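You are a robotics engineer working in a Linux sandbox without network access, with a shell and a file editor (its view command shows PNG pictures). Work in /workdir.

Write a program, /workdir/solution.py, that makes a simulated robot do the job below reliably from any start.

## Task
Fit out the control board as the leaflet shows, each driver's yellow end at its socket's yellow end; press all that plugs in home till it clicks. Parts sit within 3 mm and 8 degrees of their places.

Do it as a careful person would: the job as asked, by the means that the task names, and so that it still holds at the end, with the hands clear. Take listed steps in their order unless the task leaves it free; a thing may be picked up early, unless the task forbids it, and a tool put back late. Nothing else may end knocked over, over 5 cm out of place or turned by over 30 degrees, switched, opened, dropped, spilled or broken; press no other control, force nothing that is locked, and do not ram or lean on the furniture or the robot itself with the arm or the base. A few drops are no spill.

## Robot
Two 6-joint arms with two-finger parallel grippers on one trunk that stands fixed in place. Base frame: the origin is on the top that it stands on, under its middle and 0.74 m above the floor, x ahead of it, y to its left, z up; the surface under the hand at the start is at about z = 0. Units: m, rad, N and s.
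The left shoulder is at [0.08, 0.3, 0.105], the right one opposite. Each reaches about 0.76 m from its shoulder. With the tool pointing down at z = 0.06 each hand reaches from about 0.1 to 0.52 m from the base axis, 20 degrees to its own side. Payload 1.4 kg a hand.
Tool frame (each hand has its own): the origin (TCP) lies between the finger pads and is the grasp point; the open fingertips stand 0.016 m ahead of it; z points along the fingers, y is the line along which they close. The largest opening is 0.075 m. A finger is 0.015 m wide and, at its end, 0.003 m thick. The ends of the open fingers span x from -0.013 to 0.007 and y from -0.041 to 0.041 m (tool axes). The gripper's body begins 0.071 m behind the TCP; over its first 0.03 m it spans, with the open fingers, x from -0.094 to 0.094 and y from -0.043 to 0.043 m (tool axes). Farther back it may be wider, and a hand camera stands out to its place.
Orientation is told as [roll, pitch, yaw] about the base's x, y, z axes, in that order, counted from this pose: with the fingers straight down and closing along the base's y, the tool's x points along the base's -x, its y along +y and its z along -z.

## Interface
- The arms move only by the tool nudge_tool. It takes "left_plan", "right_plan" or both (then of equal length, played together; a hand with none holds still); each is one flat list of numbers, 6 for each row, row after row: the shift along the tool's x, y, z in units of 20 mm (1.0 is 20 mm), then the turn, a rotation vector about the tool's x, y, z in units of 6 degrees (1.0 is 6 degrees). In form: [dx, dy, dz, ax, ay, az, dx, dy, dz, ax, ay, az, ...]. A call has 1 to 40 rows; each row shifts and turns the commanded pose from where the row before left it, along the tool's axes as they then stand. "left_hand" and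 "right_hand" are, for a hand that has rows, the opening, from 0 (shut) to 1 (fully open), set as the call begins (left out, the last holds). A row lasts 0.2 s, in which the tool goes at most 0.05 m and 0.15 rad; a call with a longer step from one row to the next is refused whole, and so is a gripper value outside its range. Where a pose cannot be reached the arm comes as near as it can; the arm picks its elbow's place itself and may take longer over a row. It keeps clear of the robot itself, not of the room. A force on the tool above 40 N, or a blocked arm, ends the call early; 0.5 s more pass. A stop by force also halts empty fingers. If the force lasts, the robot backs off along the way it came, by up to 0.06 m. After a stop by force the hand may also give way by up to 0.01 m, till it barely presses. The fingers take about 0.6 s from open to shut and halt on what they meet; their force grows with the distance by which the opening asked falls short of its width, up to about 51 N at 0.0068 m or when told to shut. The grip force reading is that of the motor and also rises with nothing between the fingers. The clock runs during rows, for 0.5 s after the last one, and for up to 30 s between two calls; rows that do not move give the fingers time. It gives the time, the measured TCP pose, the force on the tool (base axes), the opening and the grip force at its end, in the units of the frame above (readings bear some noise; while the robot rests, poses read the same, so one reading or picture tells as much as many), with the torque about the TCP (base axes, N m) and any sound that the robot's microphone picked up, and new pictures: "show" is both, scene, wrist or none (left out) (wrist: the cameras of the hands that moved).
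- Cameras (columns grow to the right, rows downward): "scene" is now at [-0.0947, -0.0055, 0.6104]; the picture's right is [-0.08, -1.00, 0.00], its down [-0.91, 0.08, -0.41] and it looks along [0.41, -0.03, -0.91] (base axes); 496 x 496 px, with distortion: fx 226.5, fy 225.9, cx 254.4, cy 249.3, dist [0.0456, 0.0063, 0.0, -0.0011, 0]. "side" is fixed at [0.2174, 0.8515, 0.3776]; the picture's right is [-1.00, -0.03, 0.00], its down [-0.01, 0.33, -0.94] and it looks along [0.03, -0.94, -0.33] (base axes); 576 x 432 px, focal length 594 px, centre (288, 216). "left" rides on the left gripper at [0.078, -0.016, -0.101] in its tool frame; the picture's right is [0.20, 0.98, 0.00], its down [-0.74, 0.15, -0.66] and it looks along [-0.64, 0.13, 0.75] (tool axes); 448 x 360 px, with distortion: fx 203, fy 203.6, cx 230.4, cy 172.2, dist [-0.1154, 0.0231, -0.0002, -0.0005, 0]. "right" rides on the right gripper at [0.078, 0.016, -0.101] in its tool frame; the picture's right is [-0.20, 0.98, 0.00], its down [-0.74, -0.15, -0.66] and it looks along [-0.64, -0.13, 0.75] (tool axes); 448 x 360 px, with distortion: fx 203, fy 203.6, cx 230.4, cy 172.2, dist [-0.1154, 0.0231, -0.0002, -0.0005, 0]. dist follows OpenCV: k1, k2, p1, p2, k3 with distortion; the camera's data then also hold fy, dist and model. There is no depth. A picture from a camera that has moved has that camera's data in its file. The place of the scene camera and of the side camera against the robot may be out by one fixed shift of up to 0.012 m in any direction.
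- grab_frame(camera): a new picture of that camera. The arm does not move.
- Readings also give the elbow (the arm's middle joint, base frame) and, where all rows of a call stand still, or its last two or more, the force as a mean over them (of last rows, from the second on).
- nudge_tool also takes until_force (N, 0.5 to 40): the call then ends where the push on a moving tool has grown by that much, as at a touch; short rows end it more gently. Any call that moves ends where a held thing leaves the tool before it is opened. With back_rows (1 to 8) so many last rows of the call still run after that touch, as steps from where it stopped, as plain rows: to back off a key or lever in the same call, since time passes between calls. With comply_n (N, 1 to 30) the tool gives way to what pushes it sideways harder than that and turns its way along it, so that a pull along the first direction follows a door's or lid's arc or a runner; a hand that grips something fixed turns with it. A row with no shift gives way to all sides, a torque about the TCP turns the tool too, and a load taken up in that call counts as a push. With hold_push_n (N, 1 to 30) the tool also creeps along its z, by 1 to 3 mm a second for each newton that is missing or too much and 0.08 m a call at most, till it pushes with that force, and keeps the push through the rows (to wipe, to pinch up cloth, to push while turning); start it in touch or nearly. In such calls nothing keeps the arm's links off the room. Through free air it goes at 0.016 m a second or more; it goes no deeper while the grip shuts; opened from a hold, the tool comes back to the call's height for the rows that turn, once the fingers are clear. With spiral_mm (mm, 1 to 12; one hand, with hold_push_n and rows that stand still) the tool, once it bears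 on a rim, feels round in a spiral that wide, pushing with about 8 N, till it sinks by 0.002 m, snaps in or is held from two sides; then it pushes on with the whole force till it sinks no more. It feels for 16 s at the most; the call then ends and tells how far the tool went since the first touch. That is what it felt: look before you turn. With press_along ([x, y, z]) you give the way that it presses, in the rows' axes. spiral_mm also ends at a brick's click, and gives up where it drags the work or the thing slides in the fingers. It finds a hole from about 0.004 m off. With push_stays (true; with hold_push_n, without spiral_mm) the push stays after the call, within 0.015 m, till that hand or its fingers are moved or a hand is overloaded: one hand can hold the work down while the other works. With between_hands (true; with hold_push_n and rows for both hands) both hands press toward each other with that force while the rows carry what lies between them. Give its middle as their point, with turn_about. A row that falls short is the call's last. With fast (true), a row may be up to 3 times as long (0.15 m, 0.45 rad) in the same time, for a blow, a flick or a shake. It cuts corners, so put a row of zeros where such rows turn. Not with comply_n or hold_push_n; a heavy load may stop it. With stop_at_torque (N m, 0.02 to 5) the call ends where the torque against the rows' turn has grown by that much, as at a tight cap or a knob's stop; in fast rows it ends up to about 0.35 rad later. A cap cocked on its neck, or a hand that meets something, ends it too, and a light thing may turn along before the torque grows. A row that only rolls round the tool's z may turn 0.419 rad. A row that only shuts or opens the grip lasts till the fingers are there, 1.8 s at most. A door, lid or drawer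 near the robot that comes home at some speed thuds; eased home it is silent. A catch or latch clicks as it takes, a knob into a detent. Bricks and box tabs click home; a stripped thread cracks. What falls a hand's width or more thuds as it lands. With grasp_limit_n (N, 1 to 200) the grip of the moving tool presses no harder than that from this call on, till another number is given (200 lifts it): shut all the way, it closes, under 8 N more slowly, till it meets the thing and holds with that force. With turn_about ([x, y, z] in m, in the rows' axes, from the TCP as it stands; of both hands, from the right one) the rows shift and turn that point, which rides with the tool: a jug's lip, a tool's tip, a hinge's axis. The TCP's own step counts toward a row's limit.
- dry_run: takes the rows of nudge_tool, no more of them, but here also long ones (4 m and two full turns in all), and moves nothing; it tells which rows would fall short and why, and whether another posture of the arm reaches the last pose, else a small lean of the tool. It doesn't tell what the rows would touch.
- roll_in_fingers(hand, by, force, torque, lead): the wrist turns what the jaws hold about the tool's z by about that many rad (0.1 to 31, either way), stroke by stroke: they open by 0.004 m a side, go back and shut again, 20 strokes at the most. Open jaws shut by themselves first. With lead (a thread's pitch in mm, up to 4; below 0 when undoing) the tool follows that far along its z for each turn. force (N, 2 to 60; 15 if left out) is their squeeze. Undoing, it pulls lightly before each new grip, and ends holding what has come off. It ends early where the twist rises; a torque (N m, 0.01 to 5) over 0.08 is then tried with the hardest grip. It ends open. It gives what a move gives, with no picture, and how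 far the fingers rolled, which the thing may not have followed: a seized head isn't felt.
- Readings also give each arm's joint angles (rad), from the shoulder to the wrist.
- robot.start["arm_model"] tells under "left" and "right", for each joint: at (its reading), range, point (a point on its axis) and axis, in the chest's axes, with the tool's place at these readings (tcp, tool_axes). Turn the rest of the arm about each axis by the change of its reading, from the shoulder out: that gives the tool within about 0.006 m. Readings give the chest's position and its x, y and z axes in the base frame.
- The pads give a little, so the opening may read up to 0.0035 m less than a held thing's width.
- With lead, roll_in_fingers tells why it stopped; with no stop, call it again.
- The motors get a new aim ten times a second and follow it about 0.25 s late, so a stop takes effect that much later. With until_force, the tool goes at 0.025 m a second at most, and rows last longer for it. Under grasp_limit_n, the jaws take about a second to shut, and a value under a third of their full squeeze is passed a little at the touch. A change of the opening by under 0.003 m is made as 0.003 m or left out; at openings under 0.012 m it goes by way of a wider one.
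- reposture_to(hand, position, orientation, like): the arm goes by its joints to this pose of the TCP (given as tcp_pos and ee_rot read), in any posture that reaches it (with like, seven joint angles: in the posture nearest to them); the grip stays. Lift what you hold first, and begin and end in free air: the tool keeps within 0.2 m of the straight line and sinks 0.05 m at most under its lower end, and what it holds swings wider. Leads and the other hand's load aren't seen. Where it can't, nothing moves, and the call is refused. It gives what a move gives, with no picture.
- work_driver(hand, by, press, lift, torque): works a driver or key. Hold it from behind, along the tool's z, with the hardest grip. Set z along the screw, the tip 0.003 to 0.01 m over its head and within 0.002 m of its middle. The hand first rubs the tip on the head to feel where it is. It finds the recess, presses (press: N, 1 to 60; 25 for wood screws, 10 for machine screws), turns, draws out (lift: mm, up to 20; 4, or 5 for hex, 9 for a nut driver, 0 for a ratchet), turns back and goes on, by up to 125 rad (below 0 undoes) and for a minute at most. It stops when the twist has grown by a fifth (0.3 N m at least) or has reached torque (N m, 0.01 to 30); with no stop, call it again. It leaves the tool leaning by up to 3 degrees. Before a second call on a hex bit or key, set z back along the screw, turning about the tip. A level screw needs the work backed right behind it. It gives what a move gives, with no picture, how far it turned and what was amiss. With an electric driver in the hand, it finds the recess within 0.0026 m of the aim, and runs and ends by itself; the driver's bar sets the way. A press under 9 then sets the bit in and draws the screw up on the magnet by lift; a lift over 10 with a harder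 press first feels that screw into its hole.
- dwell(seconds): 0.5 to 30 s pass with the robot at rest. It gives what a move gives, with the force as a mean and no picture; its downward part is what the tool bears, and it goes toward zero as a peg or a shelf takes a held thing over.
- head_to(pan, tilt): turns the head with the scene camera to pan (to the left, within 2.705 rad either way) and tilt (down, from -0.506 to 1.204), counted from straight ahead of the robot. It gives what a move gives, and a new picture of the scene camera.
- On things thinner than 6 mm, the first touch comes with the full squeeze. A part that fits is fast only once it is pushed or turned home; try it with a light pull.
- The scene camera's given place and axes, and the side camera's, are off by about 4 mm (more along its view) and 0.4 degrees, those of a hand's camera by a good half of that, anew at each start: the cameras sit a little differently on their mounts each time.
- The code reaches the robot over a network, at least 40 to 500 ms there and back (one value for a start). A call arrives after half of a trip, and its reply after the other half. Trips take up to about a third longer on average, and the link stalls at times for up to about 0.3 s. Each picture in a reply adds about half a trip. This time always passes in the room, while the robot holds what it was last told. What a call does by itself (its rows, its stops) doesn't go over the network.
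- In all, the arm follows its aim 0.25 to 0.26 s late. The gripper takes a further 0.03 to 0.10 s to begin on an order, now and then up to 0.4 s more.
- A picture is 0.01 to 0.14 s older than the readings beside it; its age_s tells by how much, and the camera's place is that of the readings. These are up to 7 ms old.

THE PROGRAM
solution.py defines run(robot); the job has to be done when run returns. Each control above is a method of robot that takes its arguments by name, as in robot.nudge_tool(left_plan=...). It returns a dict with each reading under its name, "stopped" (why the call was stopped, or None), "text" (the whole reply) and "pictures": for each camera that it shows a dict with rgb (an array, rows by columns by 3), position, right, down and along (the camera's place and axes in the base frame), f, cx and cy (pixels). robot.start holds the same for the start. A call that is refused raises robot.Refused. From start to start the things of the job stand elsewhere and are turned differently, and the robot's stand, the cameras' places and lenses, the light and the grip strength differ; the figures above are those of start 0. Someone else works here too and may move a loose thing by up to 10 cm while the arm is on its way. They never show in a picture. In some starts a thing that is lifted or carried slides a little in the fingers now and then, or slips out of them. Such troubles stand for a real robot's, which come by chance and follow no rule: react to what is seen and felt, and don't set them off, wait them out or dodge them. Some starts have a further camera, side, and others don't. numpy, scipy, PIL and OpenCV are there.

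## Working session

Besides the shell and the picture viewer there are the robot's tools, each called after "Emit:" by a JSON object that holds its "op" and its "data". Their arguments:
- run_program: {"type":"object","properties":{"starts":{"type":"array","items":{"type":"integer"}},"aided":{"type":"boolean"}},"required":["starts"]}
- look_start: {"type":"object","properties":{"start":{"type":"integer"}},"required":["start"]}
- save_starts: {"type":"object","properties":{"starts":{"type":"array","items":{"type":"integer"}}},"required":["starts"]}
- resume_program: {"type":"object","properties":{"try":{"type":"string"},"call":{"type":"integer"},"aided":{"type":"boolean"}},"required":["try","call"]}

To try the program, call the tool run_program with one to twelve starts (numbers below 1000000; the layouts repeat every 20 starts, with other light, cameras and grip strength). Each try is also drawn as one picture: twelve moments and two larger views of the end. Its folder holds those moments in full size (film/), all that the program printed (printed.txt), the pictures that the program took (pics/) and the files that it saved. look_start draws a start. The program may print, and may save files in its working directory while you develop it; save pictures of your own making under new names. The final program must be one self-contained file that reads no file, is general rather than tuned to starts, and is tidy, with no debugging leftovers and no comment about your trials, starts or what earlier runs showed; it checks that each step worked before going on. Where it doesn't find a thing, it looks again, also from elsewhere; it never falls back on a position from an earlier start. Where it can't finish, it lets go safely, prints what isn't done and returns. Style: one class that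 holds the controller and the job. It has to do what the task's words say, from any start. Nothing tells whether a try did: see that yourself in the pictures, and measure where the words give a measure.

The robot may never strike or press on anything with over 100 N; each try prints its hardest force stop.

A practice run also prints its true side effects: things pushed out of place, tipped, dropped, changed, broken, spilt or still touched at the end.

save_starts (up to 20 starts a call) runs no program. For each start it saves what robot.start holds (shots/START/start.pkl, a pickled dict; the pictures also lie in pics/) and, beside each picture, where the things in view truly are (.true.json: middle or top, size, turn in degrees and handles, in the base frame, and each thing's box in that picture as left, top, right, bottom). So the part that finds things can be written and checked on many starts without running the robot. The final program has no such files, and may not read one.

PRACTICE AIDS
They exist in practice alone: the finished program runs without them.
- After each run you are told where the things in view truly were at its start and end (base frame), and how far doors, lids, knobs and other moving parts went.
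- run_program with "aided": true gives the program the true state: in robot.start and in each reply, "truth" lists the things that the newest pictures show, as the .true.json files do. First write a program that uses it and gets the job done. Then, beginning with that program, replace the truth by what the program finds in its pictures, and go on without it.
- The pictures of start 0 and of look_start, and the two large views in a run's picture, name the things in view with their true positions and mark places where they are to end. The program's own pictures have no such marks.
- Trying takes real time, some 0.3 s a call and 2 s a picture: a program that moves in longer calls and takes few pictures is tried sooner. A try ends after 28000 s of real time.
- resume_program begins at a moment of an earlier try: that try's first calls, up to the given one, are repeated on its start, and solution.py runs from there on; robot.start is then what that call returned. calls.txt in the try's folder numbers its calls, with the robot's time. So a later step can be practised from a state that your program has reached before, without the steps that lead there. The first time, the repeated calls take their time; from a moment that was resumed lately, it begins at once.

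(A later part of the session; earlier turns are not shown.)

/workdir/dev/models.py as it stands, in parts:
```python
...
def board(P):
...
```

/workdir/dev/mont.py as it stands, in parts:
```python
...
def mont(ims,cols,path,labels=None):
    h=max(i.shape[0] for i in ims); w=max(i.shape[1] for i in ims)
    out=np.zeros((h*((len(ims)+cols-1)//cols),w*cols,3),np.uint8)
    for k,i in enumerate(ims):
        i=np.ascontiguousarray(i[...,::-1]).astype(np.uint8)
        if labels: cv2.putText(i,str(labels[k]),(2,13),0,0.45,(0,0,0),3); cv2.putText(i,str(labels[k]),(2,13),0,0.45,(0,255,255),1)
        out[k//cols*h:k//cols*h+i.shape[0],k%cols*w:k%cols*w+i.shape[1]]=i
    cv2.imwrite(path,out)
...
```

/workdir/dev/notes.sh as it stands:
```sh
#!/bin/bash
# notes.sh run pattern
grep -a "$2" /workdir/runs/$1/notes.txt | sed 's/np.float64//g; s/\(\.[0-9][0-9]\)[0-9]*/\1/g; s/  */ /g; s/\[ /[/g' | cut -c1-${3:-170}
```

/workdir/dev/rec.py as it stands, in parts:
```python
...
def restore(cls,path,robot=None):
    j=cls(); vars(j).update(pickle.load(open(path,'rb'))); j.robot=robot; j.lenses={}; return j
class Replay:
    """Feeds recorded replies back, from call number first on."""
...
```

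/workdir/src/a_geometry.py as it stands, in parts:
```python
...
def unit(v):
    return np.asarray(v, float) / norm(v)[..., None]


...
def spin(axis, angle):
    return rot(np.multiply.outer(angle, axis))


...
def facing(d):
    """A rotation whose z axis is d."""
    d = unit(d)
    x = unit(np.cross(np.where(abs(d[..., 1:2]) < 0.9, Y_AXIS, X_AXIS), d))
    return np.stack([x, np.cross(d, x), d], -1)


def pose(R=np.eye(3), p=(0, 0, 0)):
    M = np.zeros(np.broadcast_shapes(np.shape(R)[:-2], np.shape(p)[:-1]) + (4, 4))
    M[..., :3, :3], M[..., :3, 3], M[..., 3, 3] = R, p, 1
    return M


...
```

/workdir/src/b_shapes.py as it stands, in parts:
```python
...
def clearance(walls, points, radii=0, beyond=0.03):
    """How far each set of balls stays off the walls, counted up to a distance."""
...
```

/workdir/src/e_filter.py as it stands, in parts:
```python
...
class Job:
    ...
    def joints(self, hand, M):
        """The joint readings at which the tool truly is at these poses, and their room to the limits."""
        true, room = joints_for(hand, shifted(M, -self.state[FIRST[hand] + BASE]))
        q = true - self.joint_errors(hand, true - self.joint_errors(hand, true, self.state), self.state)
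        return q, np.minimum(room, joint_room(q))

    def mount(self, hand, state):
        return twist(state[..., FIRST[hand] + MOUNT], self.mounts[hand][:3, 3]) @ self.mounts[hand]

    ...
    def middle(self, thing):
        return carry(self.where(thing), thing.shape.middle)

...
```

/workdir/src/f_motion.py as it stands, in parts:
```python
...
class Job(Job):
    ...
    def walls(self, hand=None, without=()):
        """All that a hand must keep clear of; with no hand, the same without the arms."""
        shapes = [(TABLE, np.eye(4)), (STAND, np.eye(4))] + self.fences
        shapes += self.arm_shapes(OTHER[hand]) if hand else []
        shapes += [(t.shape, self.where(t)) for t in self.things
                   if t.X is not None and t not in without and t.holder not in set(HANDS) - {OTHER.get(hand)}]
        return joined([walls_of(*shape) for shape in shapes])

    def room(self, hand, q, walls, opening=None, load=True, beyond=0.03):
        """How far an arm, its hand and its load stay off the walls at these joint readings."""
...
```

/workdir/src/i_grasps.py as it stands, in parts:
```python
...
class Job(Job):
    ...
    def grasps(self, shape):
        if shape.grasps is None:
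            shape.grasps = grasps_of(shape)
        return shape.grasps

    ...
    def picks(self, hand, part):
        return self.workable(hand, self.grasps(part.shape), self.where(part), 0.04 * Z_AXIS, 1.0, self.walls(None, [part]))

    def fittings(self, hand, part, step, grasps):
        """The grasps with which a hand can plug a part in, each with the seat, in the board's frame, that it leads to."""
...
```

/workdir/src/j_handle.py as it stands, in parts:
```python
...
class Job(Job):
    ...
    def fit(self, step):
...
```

```bash
cd /workdir; dev/notes.sh 017_start2 "PLAN\|SEAT\|press\|SETB" 110 | grep -v "press 1[04] .*\] $" ; dev/notes.sh 017_start0 "." 200 | tail -4
```

```text
226 80 PLAN X driver 2.74 ['left', 'right'] [(0.60), (0.82)]
256 101 PLAN X driver 2.46 ['left', 'right'] [(0.36), (0.82)]
289 126 PLAN X driver 0.87 ['right'] [(0.86)]
299 132 SEAT [-0.43 0.35 12.52 -21.53 -4.54 -0.29]
306 138 press 6 [-1.64 -1.3 5.75] [-0.24 -0.29 1.47 2.12 -2.6 3.85] 
310 141 SEAT [0.11 0.85 8.68 -7.71 -9.61 3.81]
319 150 press 6 [-0.26 0.15 8.28] [-0.22 -0.09 1.49 1.27 3.8 -1.13] 
322 153 SEAT [0.25 -0.21 8.5 -1.39 -3.74 -0.26]
332 162 press 6 [0.41 0.39 6.49] [0.03 -0.59 1.4 6.67 -4.13 0.22] 
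335 165 SEAT [0.18 -0.11 8.84 -8.95 -12.01 -0.05]
344 174 press 6 [0.46 0.44 8.04] [-0.43 -0.1 0.98 1.79 -3.85 -1.07] 
348 177 SEAT [0.12 -0.13 8.42 -6.65 -3.99 0.53]
357 186 press 6 [0.26 0.66 8.22] [-0.35 -0.25 1.46 3.02 -3.12 -0.85] 
360 189 SEAT [0.07 -0.06 8.41 -7.71 -5.59 -0.53]
367 194 press 18 [0.87 1.57 13.32] [-3.61 -0.69 -10.44 -13.5 16.65 -1.41] snap 
371 197 SEAT [0.12 0.93 2.71 1.95 3.54 -6.65]
376 201 SEAT [-0.12 1.04 2.76 27.8 25.9 -15.24]
380 202 PLAN 10 A fuse 4.16 ['right', 'left'] [(0.82), (1.87)]
404 222 PLAN 10 A fuse 4.2 ['right', 'left'] [(0.75), (1.38)]
436 247 PLAN 10 A fuse 1.35 ['left'] [(1.34)]
452 256 SEAT [-0.79 -0.22 9.21 -0.68 8.36 -4.78]
460 263 press 6 [1.17 -1.65 7.14] [-0.75 -0.56 -0.84 -1.44 5.49 2.52] 
463 266 SEAT [0.33 0.97 5.99 3.35 -0.84 -0.94]
472 274 press 6 [-0.15 -0.02 6.24] [-0.31 0.17 0.86 2.97 5.42 -4.05] 
475 277 SEAT [0.35 0.09 7.07 3.08 1.87 -4.54]
482 283 press 6 [0.74 -0.75 7.43] [-0.63 -0.45 1.5 -0.85 0.21 1.52] 
485 286 SEAT [0.52 -0.03 6.18 5.03 0.41 8.12]
491 291 press 6 [-0.14 -0.08 6.7 ] [-0.27 -0.01 0.43 0.64 -5.22 3. ] 
494 294 SEAT [0.57 -0.12 6.29 7.88 5.03 -4.89]
502 301 press 6 [0.31 -0.88 8.05] [-0.43 0.21 0.24 -4.06 -2.23 -3.94] 
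505 304 SEAT [0.51 0.09 5.67 11.27 -6.13 -5.45]
513 309 press 18 [0.27 -0.67 15.16] [-4.31 1.31 -11.02 13.48 21.44 -6.23] snap 
517 312 SEAT [0.62 -0.5 0.38 -4.77 -2.43 -7.43]
522 316 SEAT [-0. -0.51 0.34 -6.03 -9.18 1.97]
526 317 PLAN relay 2.11 ['left', 'right'] [(0.10), (1.00)]
549 337 PLAN relay 2.14 ['left', 'right'] [(0.10), (1.00)]
585 362 PLAN relay 1.02 ['right'] [(1.02)]
602 370 SEAT [-0.96 -0.84 11.97 -7.3 6.03 -17.99]
610 377 press 6 [-0.54 -1.08 5.17] [-1.06 0.33 -0.56 -3.3 8.74 3.38] 
613 380 SEAT [-0.29 -0.47 6.73 1.68 2.25 -1.92]
620 383 press 18 [0.91 0.34 15.01] [-3.23 -0.35 -11.59 -13.53 26.86 1.56] snap 
624 386 SEAT [-0.29 -0.75 -0.24 10.88 11.67 -10.53]
629 390 SEAT [-0.07 -0.11 -0.32 23.27 14.87 -4.07]
633 391 PLAN radio card 0.67 ['left'] [(0.66)]
658 412 PLAN radio card 0.53 ['left'] [(0.52)]
670 420 SEAT [0.31 0.5 7.95 76.18 0.57 24.09]
678 427 press 6 [1.65 -1.13 6. ] [-0.87 0.7 -1.71 2.65 3.52 1.55] 
681 430 SEAT [0.69 0.05 3.41 -3.06 -1. 3.16]
686 432 press 14 [0.93 -0.98 11.35] [-0.44 -0.26 -6.15 4.43 7.2 -4.2 ] snap 
689 435 SEAT [0.65 -0.62 -1.06 -2.68 -2.66 1.15]
694 439 SEAT [0.05 -0.14 -0.92 -34.62 -2.79 28.55]
698 440 PLAN fan bridge 1.0 ['right'] [(1.00)]
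712 449 SETBACK the bridge is not where it was
748 489 PLAN fan bridge 0.46 ['right'] [(0.45)]
752 491 board lost
752 492 large control board scene doubt 5.79 agree 10 37 cost 1.16 miss [-3.25 1.74 -0.93 -0.54 -6.23 -12.62] chi 0.24
752 492 SETBACK the control board is not where it was
```

```bash
cd /workdir
dev/notes.sh 017_start2 "bridge" 200; dev/notes.sh 017_start0 "radio\|part bridge" 150; python3 - <<'E'
import sys; sys.path[:0]=['/workdir/dev']
from mont import *
import glob
fs=sorted(glob.glob('runs/017_start0/look/*.jpg')); fs=[f for f in fs if 425<int(f.split('/')[-1][:4])<470]; fs=fs[:1]+fs[3:7:1]+fs[-1:]
mont([cv2.imread(f)[...,::-1] for f in fs],2,'v/a.png',[f[-13:] for f in fs])
fs=sorted(glob.glob('runs/017_start2/look/*.jpg'))[-1:]+sorted(glob.glob('runs/017_start0/look/*.jpg'))[-1:]
mont([cv2.imread(f)[...,::-1] for f in fs],1,'v/b.png',[f[-13:] for f in fs])
E
```

```text
48 25 bridge [18735, 15592, 7479, 16089, 16061] [0.45 -0.37 0. ] [-0.04 -0.08 1. ]
698 440 PLAN fan bridge 1.0 ['right'] [(1.00)]
707 444 part bridge None right area 12338 colour 1.01 edges -0.06 cost 0.74 miss [-1.87 1.96 -3.08 -10.84 27.84 7.36] odds -2.84
712 449 part bridge None right area 15263 colour -0.07 edges -0.07 cost 0.64 miss [0.79 0.53 -0.35 5.19 15.41 25.11] odds -7.89
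712 449 SETBACK the bridge is not where it was
149 57 idea [351. 191. 40.] 2 radio purple 923 601 [-0.01 0. 1. ]
668 425 PLAN radio card 0.44 ['left'] [(0.43)]
676 429 part radio None left area 302 colour 1.42 edges 0.65 cost 1.02 miss [-0.45 0.38 1.56 -0.79 9.87 4.2 ] odds -2.44
681 434 part radio None left area 410 colour 0.85 edges 0.66 cost 1.06 miss [0.37 0.31 2.67 26.55 15.27 4.03] odds -4.7
685 439 part radio None left area 404 colour 0.89 edges 0.61 cost 0.99 miss [0.14 -0.06 1.06 -0.3 0.5 -0.42] odds -7.7
692 446 part radio left left area 433 colour 0.89 edges -0.05 cost 0.84 miss [0.18 0.61 0.65 9.71 -11.18 3.09] odds -2.69
692 446 PLAN radio card 0.42 ['left'] [(0.42)]
698 448 part radio left left area 439 colour 0.5 edges 0.02 cost 0.49 miss [0.09 0.07 -0.22 -24.73 6.8 -1.44] odds -4.53
703 453 part radio left left area 437 colour 0.49 edges -0.01 cost 0.48 miss [0.07 0.45 0.11 -22.26 2.76 -2.99] odds -6.5
712 462 part radio left left area 426 colour 0.45 edges -0.03 cost 0.41 miss [0.03 -0.57 0.3 27.79 0.84 2.29] odds -6.01
718 466 part radio left left area 416 colour 0.51 edges -0.0 cost 0.43 miss [0.01 0.03 0.61 -2.01 -1.6 -0.43] odds -6.8
721 469 part radio board left area 358 colour 0.61 edges 0.17 cost 0.53 miss [-0.55 -0.94 0.98 24.68 -19.18 8.55] odds -3.22
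731 473 part bridge None right area 11487 colour 0.67 edges -0.13 cost 0.88 miss [-0.46 -2.22 -3.96 -14.42 24.02 12.66] odds -1.72
736 478 part bridge None right area 15740 colour 0.82 edges -0.13 cost 0.78 miss [0.05 0.25 -0.32 6.99 7.36 12.66] odds -8.73
740 482 part bridge None right area 15750 colour 0.9 edges -0.15 cost 0.76 miss [-0.15 0.29 0.61 3.57 3.1 12.54] odds -9.05
748 489 part bridge right right area 22637 colour -0.33 edges -0.31 cost 0.84 miss [0.19 -0.06 0.15 1.98 3.9 -1.77] odds -3.64
```

View /workdir/v/a.png

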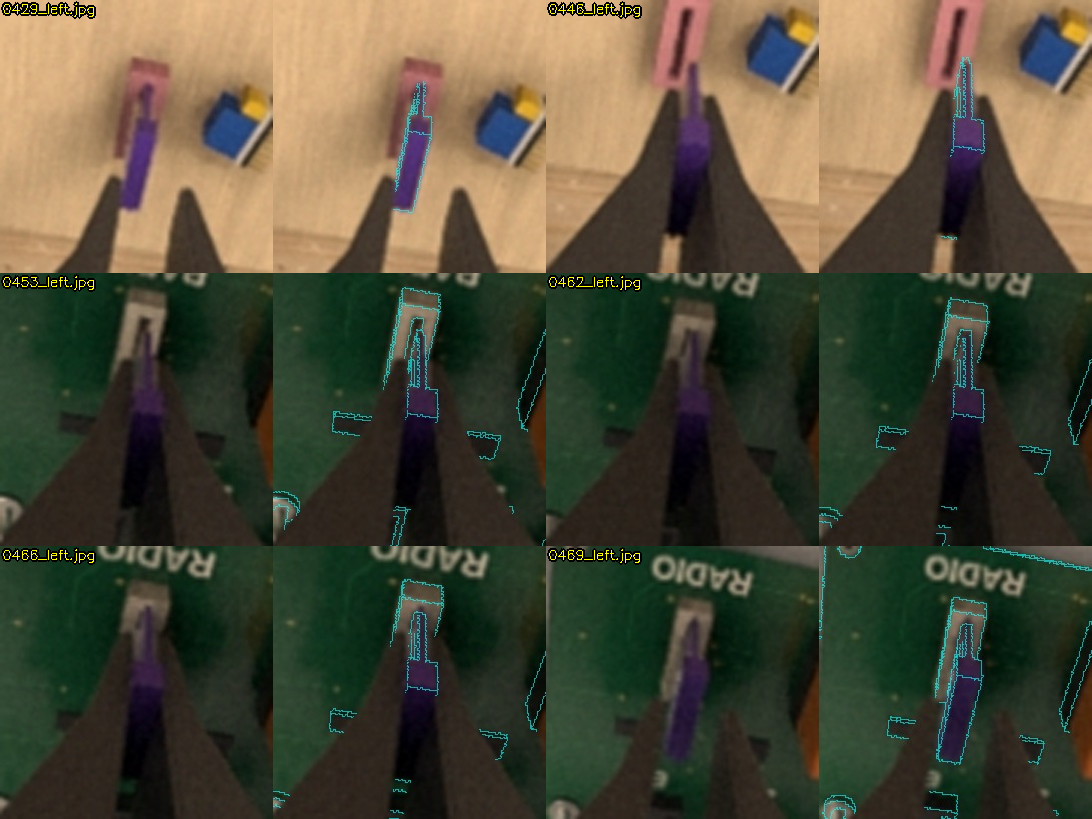

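View /workdir/v/b.png

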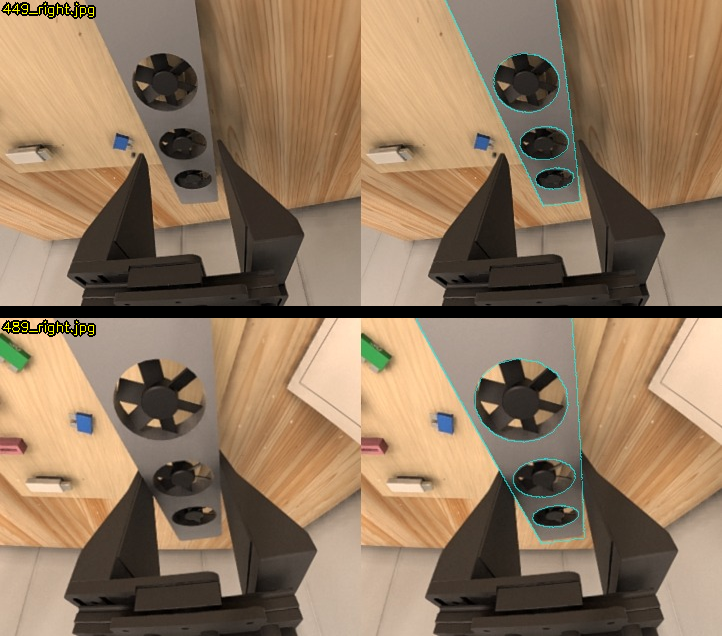

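```bash
cd /workdir; ls runs/017_start0/*.pkl runs/017_start2/*.pkl | xargs -n1 basename | tr '\n' ' '; cat > dev/t32.py <<'E'
from rec import *
from j_handle import *
cv2.setNumThreads(1)
j=restore(Job,'runs/017_start0/job_425.pkl',Replay('017_start0',425)); j.log=lambda *a:None
def watch(part):
    self=j; hand, spot = OTHER[part.holder], self.middle(part); count=4000; rows=(-.6,-.25)
    side, distance = unit(self.rng.normal(size=(count, 3))), self.rng.uniform(.11, .2, count)
    ray = np.c_[self.rng.uniform(-0.5, 0.5, count), self.rng.uniform(*rows, count), np.ones(count)]
    R = facing(-side) @ spin(Z_AXIS, self.rng.uniform(-np.pi, np.pi, count)) @ np.swapaxes(facing(ray), 1, 2)
    q, reach = self.joints(hand, pose(R, spot + side * distance[:, None]) @ inv(self.mount(hand, self.state)))
    some=np.flatnonzero(reach>.08); walls, screens = self.walls(hand), self.walls(hand, [part])
    sight = spot + side[some, None] * np.linspace(0.18 * distance[some], distance[some], 20).T[..., None]
    a,b=self.room(hand, q[some], walls),clearance(screens, sight)
    print(len(some),(a>.02).sum(),(a>.01).sum(),(b>.002).sum(),((a>.02)&(b>.002)).sum()); raise SystemExit
j.watch=watch
j.fit(j.steps[9])
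E
python3 dev/t32.py; cat > dev/t33.py <<'E'
from rec import *
from j_handle import *
j=restore(Job,'runs/017_start2/job_449.pkl'); step=j.steps[10]; part=j.parts[10]; g=j.grasps(part.shape)
print(part.X, [len(j.picks(h,part).cost) for h in HANDS],[len(j.fittings(h,part,step,g).cost) for h in HANDS], j.board.X@step.seat)
E
python3 dev/t33.py
```

```text
job_231.pkl job_339.pkl job_425.pkl job_469.pkl job_97.pkl log.pkl job_202.pkl job_317.pkl job_391.pkl job_440.pkl job_449.pkl job_80.pkl log.pkl 546 0 0 294 0
[[-0.29  0.   -0.96  0.29]
 [-0.96 -0.04  0.29 -0.35]
 [-0.04  1.    0.01  0.02]
 [ 0.    0.    0.    1.  ]] [0, 90] [8, 0] [[ 0.23  0.    0.97  0.49]
 [ 0.97  0.   -0.23  0.1 ]
 [-0.    1.   -0.    0.02]
 [ 0.    0.    0.    1.  ]]
```

```bash
cd /workdir; wc -l src/*.py dev/*.py | tail -60
```

```text
    19 dev/fitb2.py
    10 dev/fitb3.py
    14 dev/fitb4.py
    15 dev/fitf.py
    40 dev/fitf2.py
    25 dev/fitp.py
    32 dev/fitt.py
    69 dev/models.py
    20 dev/mont.py
    24 dev/prep11.py
     5 dev/prep12.py
    53 dev/rec.py
    15 dev/rect.py
    22 dev/replay4.py
    30 dev/shapefit.py
    11 dev/sol_main.py
     4 dev/sub.py
    17 dev/surv.py
    12 dev/t1.py
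     8 dev/t10.py
     8 dev/t11.py
    11 dev/t12.py
    19 dev/t13.py
     7 dev/t14.py
    21 dev/t15.py
    25 dev/t16.py
    30 dev/t17.py
    20 dev/t18.py
    10 dev/t19.py
    10 dev/t2.py
    11 dev/t20.py
    13 dev/t21.py
    21 dev/t22.py
    18 dev/t23.py
    24 dev/t24.py
     5 dev/t25.py
    15 dev/t26.py
    13 dev/t27.py
    12 dev/t28.py
    14 dev/t29.py
    12 dev/t3.py
    17 dev/t30.py
    15 dev/t31.py
    16 dev/t32.py
     4 dev/t33.py
     7 dev/t4.py
    24 dev/t5.py
    27 dev/t6.py
    13 dev/t7.py
    24 dev/t8.py
    32 dev/t9.py
    24 dev/tcoarse.py
    19 dev/tcol.py
     6 dev/tfake.py
    11 dev/tfing.py
     7 dev/tleaf.py
    44 dev/tour.py
    13 dev/tplan.py
   250 dev/vis.py
  3448 total
```

```bash
cd /workdir; cat src/a_geometry.py src/b_shapes.py
```

```text
"""Fits out the control board with two arms.

Everything is found by matching drawn models against the pictures. One Kalman filter holds the places of all
things and the errors of both arms. A part that lies the wrong way for its socket is passed from hand to hand
till one hand can plug it in. Models are written in mm; all else is in m, rad and N.
"""
import cv2
import numpy as np

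F32 = np.float32
MM = 1e-3
X_AXIS, Y_AXIS, Z_AXIS = np.eye(3)
SKEW = -np.cross(np.eye(3)[:, None], np.eye(3)).reshape(3, 9)
DOWN = np.diag([-1.0, 1.0, -1.0])


class Record:
    """Named values."""

    def __init__(self, **values):
        vars(self).update(values)


# ---------------------------------------------------------------- poses

def norm(v):
    return np.linalg.norm(v, axis=-1)


def unit(v):
    return np.asarray(v, float) / norm(v)[..., None]


def rot(v):
    """Rotation matrices of rotation vectors."""
    v = np.asarray(v, float)
    angle = norm(v)[..., None, None] + 1e-12
    cross = (v @ SKEW).reshape(v.shape + (3,))
    return np.eye(3) + np.sin(angle) / angle * cross + (1 - np.cos(angle)) / angle ** 2 * (cross @ cross)


def spin(axis, angle):
    return rot(np.multiply.outer(angle, axis))


def turn_of(R):
    """Rotation vectors of rotation matrices."""
    vectors = [cv2.Rodrigues(r)[0] for r in np.reshape(R, (-1, 3, 3))]
    return np.reshape(vectors, R.shape[:-1])


def facing(d):
    """A rotation whose z axis is d."""
    d = unit(d)
    x = unit(np.cross(np.where(abs(d[..., 1:2]) < 0.9, Y_AXIS, X_AXIS), d))
    return np.stack([x, np.cross(d, x), d], -1)


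def pose(R=np.eye(3), p=(0, 0, 0)):
    M = np.zeros(np.broadcast_shapes(np.shape(R)[:-2], np.shape(p)[:-1]) + (4, 4))
    M[..., :3, :3], M[..., :3, 3], M[..., 3, 3] = R, p, 1
    return M


def shifted(M, d):
    return pose(M[..., :3, :3], M[..., :3, 3] + d)


def inv(M):
    R = np.swapaxes(M[..., :3, :3], -1, -2)
    return pose(R, -(R @ M[..., :3, 3:])[..., 0])


def carry(M, points):
    """Points (or one point) of a frame, or of each of many frames, in the outer frame."""
    points = np.asarray(points)
    origin = M[..., :3, 3] if points.ndim == 1 else M[..., None, :3, 3]
    return points @ np.swapaxes(M[..., :3, :3], -1, -2) + origin


def twist(d, pivot):
    """The motion that turns by d[3:] about the pivot and shifts by d[:3]."""
    R = rot(d[..., 3:])
    return pose(R, d[..., :3] + pivot - R @ pivot)


def gap(A, B, pivot):
    """The twist about the pivot that takes B to A."""
    D = A @ inv(B)
    return np.concatenate([carry(D, pivot) - pivot, turn_of(D[..., :3, :3])], -1)


def straight(A, B, step=0.03, turn=0.12):
    """Poses on the straight way from A to B."""
    d = gap(B, A, A[:3, 3])
    rows = max(1, int(np.ceil(max(norm(d[:3]) / step, norm(d[3:]) / turn))))
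    return twist(np.linspace(0, 1, rows + 1)[:, None] * d, A[:3, 3]) @ A


def scatter(shift, turn, R=np.eye(3)):
    """Covariance of a twist with these deviations along the axes of R."""
    axes = np.kron(np.eye(2), R)
    return axes @ np.diag(np.r_[np.broadcast_to(shift, 3), np.broadcast_to(turn, 3)] ** 2) @ axes.T


def cheapest_way(cost):
    """The cheapest chain of at most six steps from node 0 to node 1, or None."""
    total, ways = cost[0].copy(), [[0, k] for k in range(len(cost))]
    for _ in range(5):
        longer = total[:, None] + cost
        ways = [ways[j] + [k] if longer[j, k] < total[k] else ways[k] for k, j in enumerate(longer.argmin(0))]
        total = np.minimum(total, longer.min(0))
    return ways[1] if np.isfinite(total[1]) else None


# ---------------------------------------------------------------- arms

HANDS = ('left', 'right')
OTHER = {'left': 'right', 'right': 'left'}
SIDE = {'left': 1, 'right': -1}
SHOULDER, UPPER_ARM, FOREARM, WRIST = 0.02, 0.264, 0.25224, 0.074
TOOL = np.array([0.044, 0, 0.1663])
JOINT_AXES = np.array([Z_AXIS, Y_AXIS, Y_AXIS, Y_AXIS, X_AXIS, Z_AXIS])
LINKS = np.array([SHOULDER * X_AXIS, UPPER_ARM * Z_AXIS, FOREARM * Z_AXIS, WRIST * Z_AXIS, 0 * Z_AXIS, TOOL])
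LINK_MASSES = np.array([0, 1.3, 0.9, 0.45, 0.35, 0.7])
JOINT_LOW = np.array([-2.5, -1.5359, 0.25, -1.2957, -1.45, -2.0595])
JOINT_HIGH = np.array([2.5, 2.0595, 2.8141, 1.7760, 1.45, 2.0595])
JOINT_STIFFNESS = np.array([80, 80, 80, 10, 10, 10])
FULL_OPENING = 0.075


def arm_base(hand):
    return np.array([0.06, 0.3 * SIDE[hand], 0.105])


def link_frames(hand, q):
    """The frames at the six joints, each turned with its link, and last that of the tool."""
    turns, M, frames = pose(rot(q[..., None] * JOINT_AXES)), pose(p=arm_base(hand)), []
    for k, link in enumerate(pose(p=LINKS)):
        frames.append(M @ turns[..., k, :, :])
        M = frames[-1] @ link
    return np.stack(frames + [M], -3)


def tool_at(hand, q):
    return link_frames(hand, q)[..., -1, :, :]


def joints_for(hand, M):
    """Joint angles for tool poses, and the room left to the nearest limit (below 0: out of reach)."""
    R = M[..., :3, :3]
    wrist, z = M[..., :3, 3] - R @ TOOL - arm_base(hand), R[..., 2]
    swing = np.arctan2(wrist[..., 1], wrist[..., 0])
    c, s = np.cos(swing), np.sin(swing)
    pitch = np.arctan2(-c * z[..., 0] - s * z[..., 1], -z[..., 2]) + np.pi
    yaw = np.arcsin(np.clip(s * z[..., 0] - c * z[..., 1], -1, 1))
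    axis = np.stack([c * np.cos(pitch), s * np.cos(pitch), -np.sin(pitch)], -1)
    roll = -np.arctan2((axis * R[..., 1]).sum(-1), (axis * R[..., 0]).sum(-1))
    out = norm(wrist[..., :2]) - SHOULDER - WRIST * np.sin(pitch)
    up = wrist[..., 2] - WRIST * np.cos(pitch)
    stretch = (out ** 2 + up ** 2 - UPPER_ARM ** 2 - FOREARM ** 2) / (2 * UPPER_ARM * FOREARM)
    elbow = np.arccos(np.clip(stretch, -1, 1))
    lift = np.arctan2(out, up) - np.arctan2(FOREARM * np.sin(elbow), UPPER_ARM + FOREARM * np.cos(elbow))
    q = np.stack([swing, lift, elbow, pitch - lift - elbow, yaw, roll], -1)
    return q, joint_room(q) - np.maximum(stretch - 1, 0)


def gravity_torques(hand, q):
    frames = link_frames(hand, q)
    joints = frames[..., :6, :3, 3]
    centres = joints + (frames[..., :6, :3, :3] @ (LINKS / 2)[..., None])[..., 0]
    moment = np.cumsum((centres * LINK_MASSES[:, None])[..., ::-1, :], -2)[..., ::-1, :]
    lever = moment - joints * np.cumsum(LINK_MASSES[::-1])[::-1, None]
    axes = (frames[..., :6, :3, :3] @ JOINT_AXES[..., None])[..., 0]
    return 9.81 * (axes[..., 1] * lever[..., 0] - axes[..., 0] * lever[..., 1])


def strain(hand, q, point, force):
    """How far the joints' aims must lie beyond a posture for a point to press with a force."""
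    frames = link_frames(hand, q)[..., :6, :3, :]
    axes = (frames[..., :3] @ JOINT_AXES[..., None])[..., 0]
    return np.cross(axes, point[..., None, :] - frames[..., 3]) @ force / JOINT_STIFFNESS


def joint_room(q):
    return np.minimum(q - JOINT_LOW, JOINT_HIGH - q).min(-1)


def rows_for(path):
    """The plan of nudge_tool that leads along tool poses."""
    steps = inv(path[:-1]) @ path[1:]
    return np.c_[steps[:, :3, 3] / 0.02, turn_of(steps[:, :3, :3]) / np.radians(6)]


def tool_reading(reply, hand):
    roll, pitch, yaw = reply[hand + '_ee_rot']
    return pose(spin(Z_AXIS, yaw) @ spin(Y_AXIS, pitch) @ spin(X_AXIS, roll) @ DOWN, reply[hand + '_tcp_pos'])


def camera_reading(picture):
    u, _, vt = np.linalg.svd(np.array([picture['right'], picture['down'], picture['along']]).T)
    return pose(u @ vt, picture['position'])
from a_geometry import *


# ---------------------------------------------------------------- shapes

PAINT = dict(
    unknown=(0, 0, 0), blue=(42, 80, 138), red=(150, 33, 27), yellow=(185, 140, 36), white=(190, 170, 148),
    black=(46, 39, 32), gold=(135, 98, 40), steel=(168, 152, 134), orange=(200, 99, 36), purple=(80, 46, 104),
    green=(58, 141, 71), scarlet=(196, 56, 50), pcb=(45, 95, 60), case=(150, 150, 155), slot=(15, 15, 15),
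    cream=(205, 195, 170), terminal=(65, 135, 80), pink=(195, 118, 122), grey=(130, 120, 110),
    ply=(225, 186, 140), paper=(218, 193, 166), wood=(205, 160, 115), ivory=(218, 196, 172), finger=(62, 58, 55),
    shield=(160, 130, 96), grain=(190, 134, 88))


def span(centre, size):
    return centre - size / 2, centre + size / 2


def piece(verts, normals, sides, paint):
    verts, normals = np.array(verts) * MM, unit(normals)
    return Record(verts=verts, normals=normals, offsets=(verts @ normals.T).max(0), sides=sides, paint=paint)


def wedge(low, high, paint='unknown'):
    """The body between two rectangles, each (z, x0, x1, y0, y1)."""
    k = np.subtract(high[1:], low[1:]) / (high[0] - low[0])
    normals = [[-1, 0, k[0]], [1, 0, -k[1]], [0, -1, k[2]], [0, 1, -k[3]], [0, 0, -1], [0, 0, 1]]
    return piece([[x, y, r[0]] for r in (low, high) for x in r[1:3] for y in r[3:]], normals, range(6), paint)


def block(x, y, z, paint='unknown'):
    return wedge((z[0], *x, *y), (z[1], *x, *y), paint)


def rod(x, y, radius, z, paint, faces=10):
    angles = np.arange(faces) * 2 * np.pi / faces
    corner = radius / np.sqrt(np.sinc(2 / faces))
    verts = [[x + corner * np.cos(a), y + corner * np.sin(a), h] for a in angles + np.pi / faces for h in z]
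    normals = np.r_[np.c_[np.cos(angles), np.sin(angles), 0 * angles], [-Z_AXIS, Z_AXIS]]
    return piece(verts, normals, [6] * faces + [4, 5], paint)


def solid(pieces, bounds=None, **more):
    """A shape of convex pieces; bounds are six-sided pieces that stand for it in collision checks.

    Faces of one paint that look the same way share a key, as they share their shade. Key 0 is the background,
    key 1 what cannot be predicted.
    """
    keys = [('wood', -1), ('unknown', 0)]
    for p in pieces:
        own = [(p.paint, side * (p.paint != 'unknown')) for side in p.sides]
        keys += [k for k in dict.fromkeys(own) if k not in keys]
        p.ids = np.array([keys.index(k) for k in own], np.uint8)
    verts = np.vstack([p.verts for p in pieces])
    middle = (verts.min(0) + verts.max(0)) / 2
    names = sorted({k[0] for k in keys[2:]})
    bounds = bounds or pieces
    shape = Record(
        pieces=pieces, keys=keys, verts=verts, middle=middle, radius=norm(verts - middle).max(), names=names,
        firsts=np.cumsum([0] + [len(p.verts) for p in pieces[:-1]]), stencils=None, grasps=None,
        colours=np.array([PAINT[k[0]] for k in keys], F32),
        named=np.array([[paint == name and side >= 0 for name in names] for paint, side in keys], F32),
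        planes=np.array([np.c_[p.normals, -p.offsets] for p in bounds]), corners=np.array([p.verts for p in bounds]))
    if 'kind' in more:
        shape.skin = skin(shape.corners, shape.radius / 6)
        shape.top = Z_AXIS * verts[:, 2].max()
        shape.core = middle - Z_AXIS * verts[:, 2].min() / 2
    vars(shape).update(more)
    return shape


def walls_of(shape, X):
    """The bounds of a shape at a pose: their planes and their corners."""
    return shape.planes @ inv(X), carry(X, shape.corners)


def joined(walls):
    return tuple(np.concatenate(part) for part in zip(*walls))


def clearance(walls, points, radii=0, beyond=0.03):
    """How far each set of balls stays off the walls, counted up to a distance."""
    planes, corners = walls
    flat = points.reshape(-1, 3)
    reach = beyond + np.max(radii)
    near = ((corners.min(1) < flat.max(0) + reach) & (corners.max(1) > flat.min(0) - reach)).all(1)
    coords, room = np.vstack([flat.T, np.ones(len(flat))]).astype(F32), np.full(len(flat), reach, F32)
    for sides in planes[near].astype(F32):
        np.minimum(room, (sides @ coords).max(0), out=room)
    return np.minimum((room.reshape(points.shape[:-1]) - radii).min(-1), beyond)


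def skin(corners, step):
    """Points on the surface of six-sided pieces."""
    points = []
    for c in np.reshape(corners, (-1, 2, 2, 2, 3)):
        counts = [int(norm(np.diff(c, axis=k)).max() / step) + 2 for k in range(3)]
        w = [np.linspace([1, 0], [0, 1], n) for n in counts]
        inner = np.pad(np.ones(np.subtract(counts, 2), bool), 1)
        points.append(np.einsum('ai,bj,ck,ijkd->abcd', *w, c)[~inner])
    return np.vstack(points)
```

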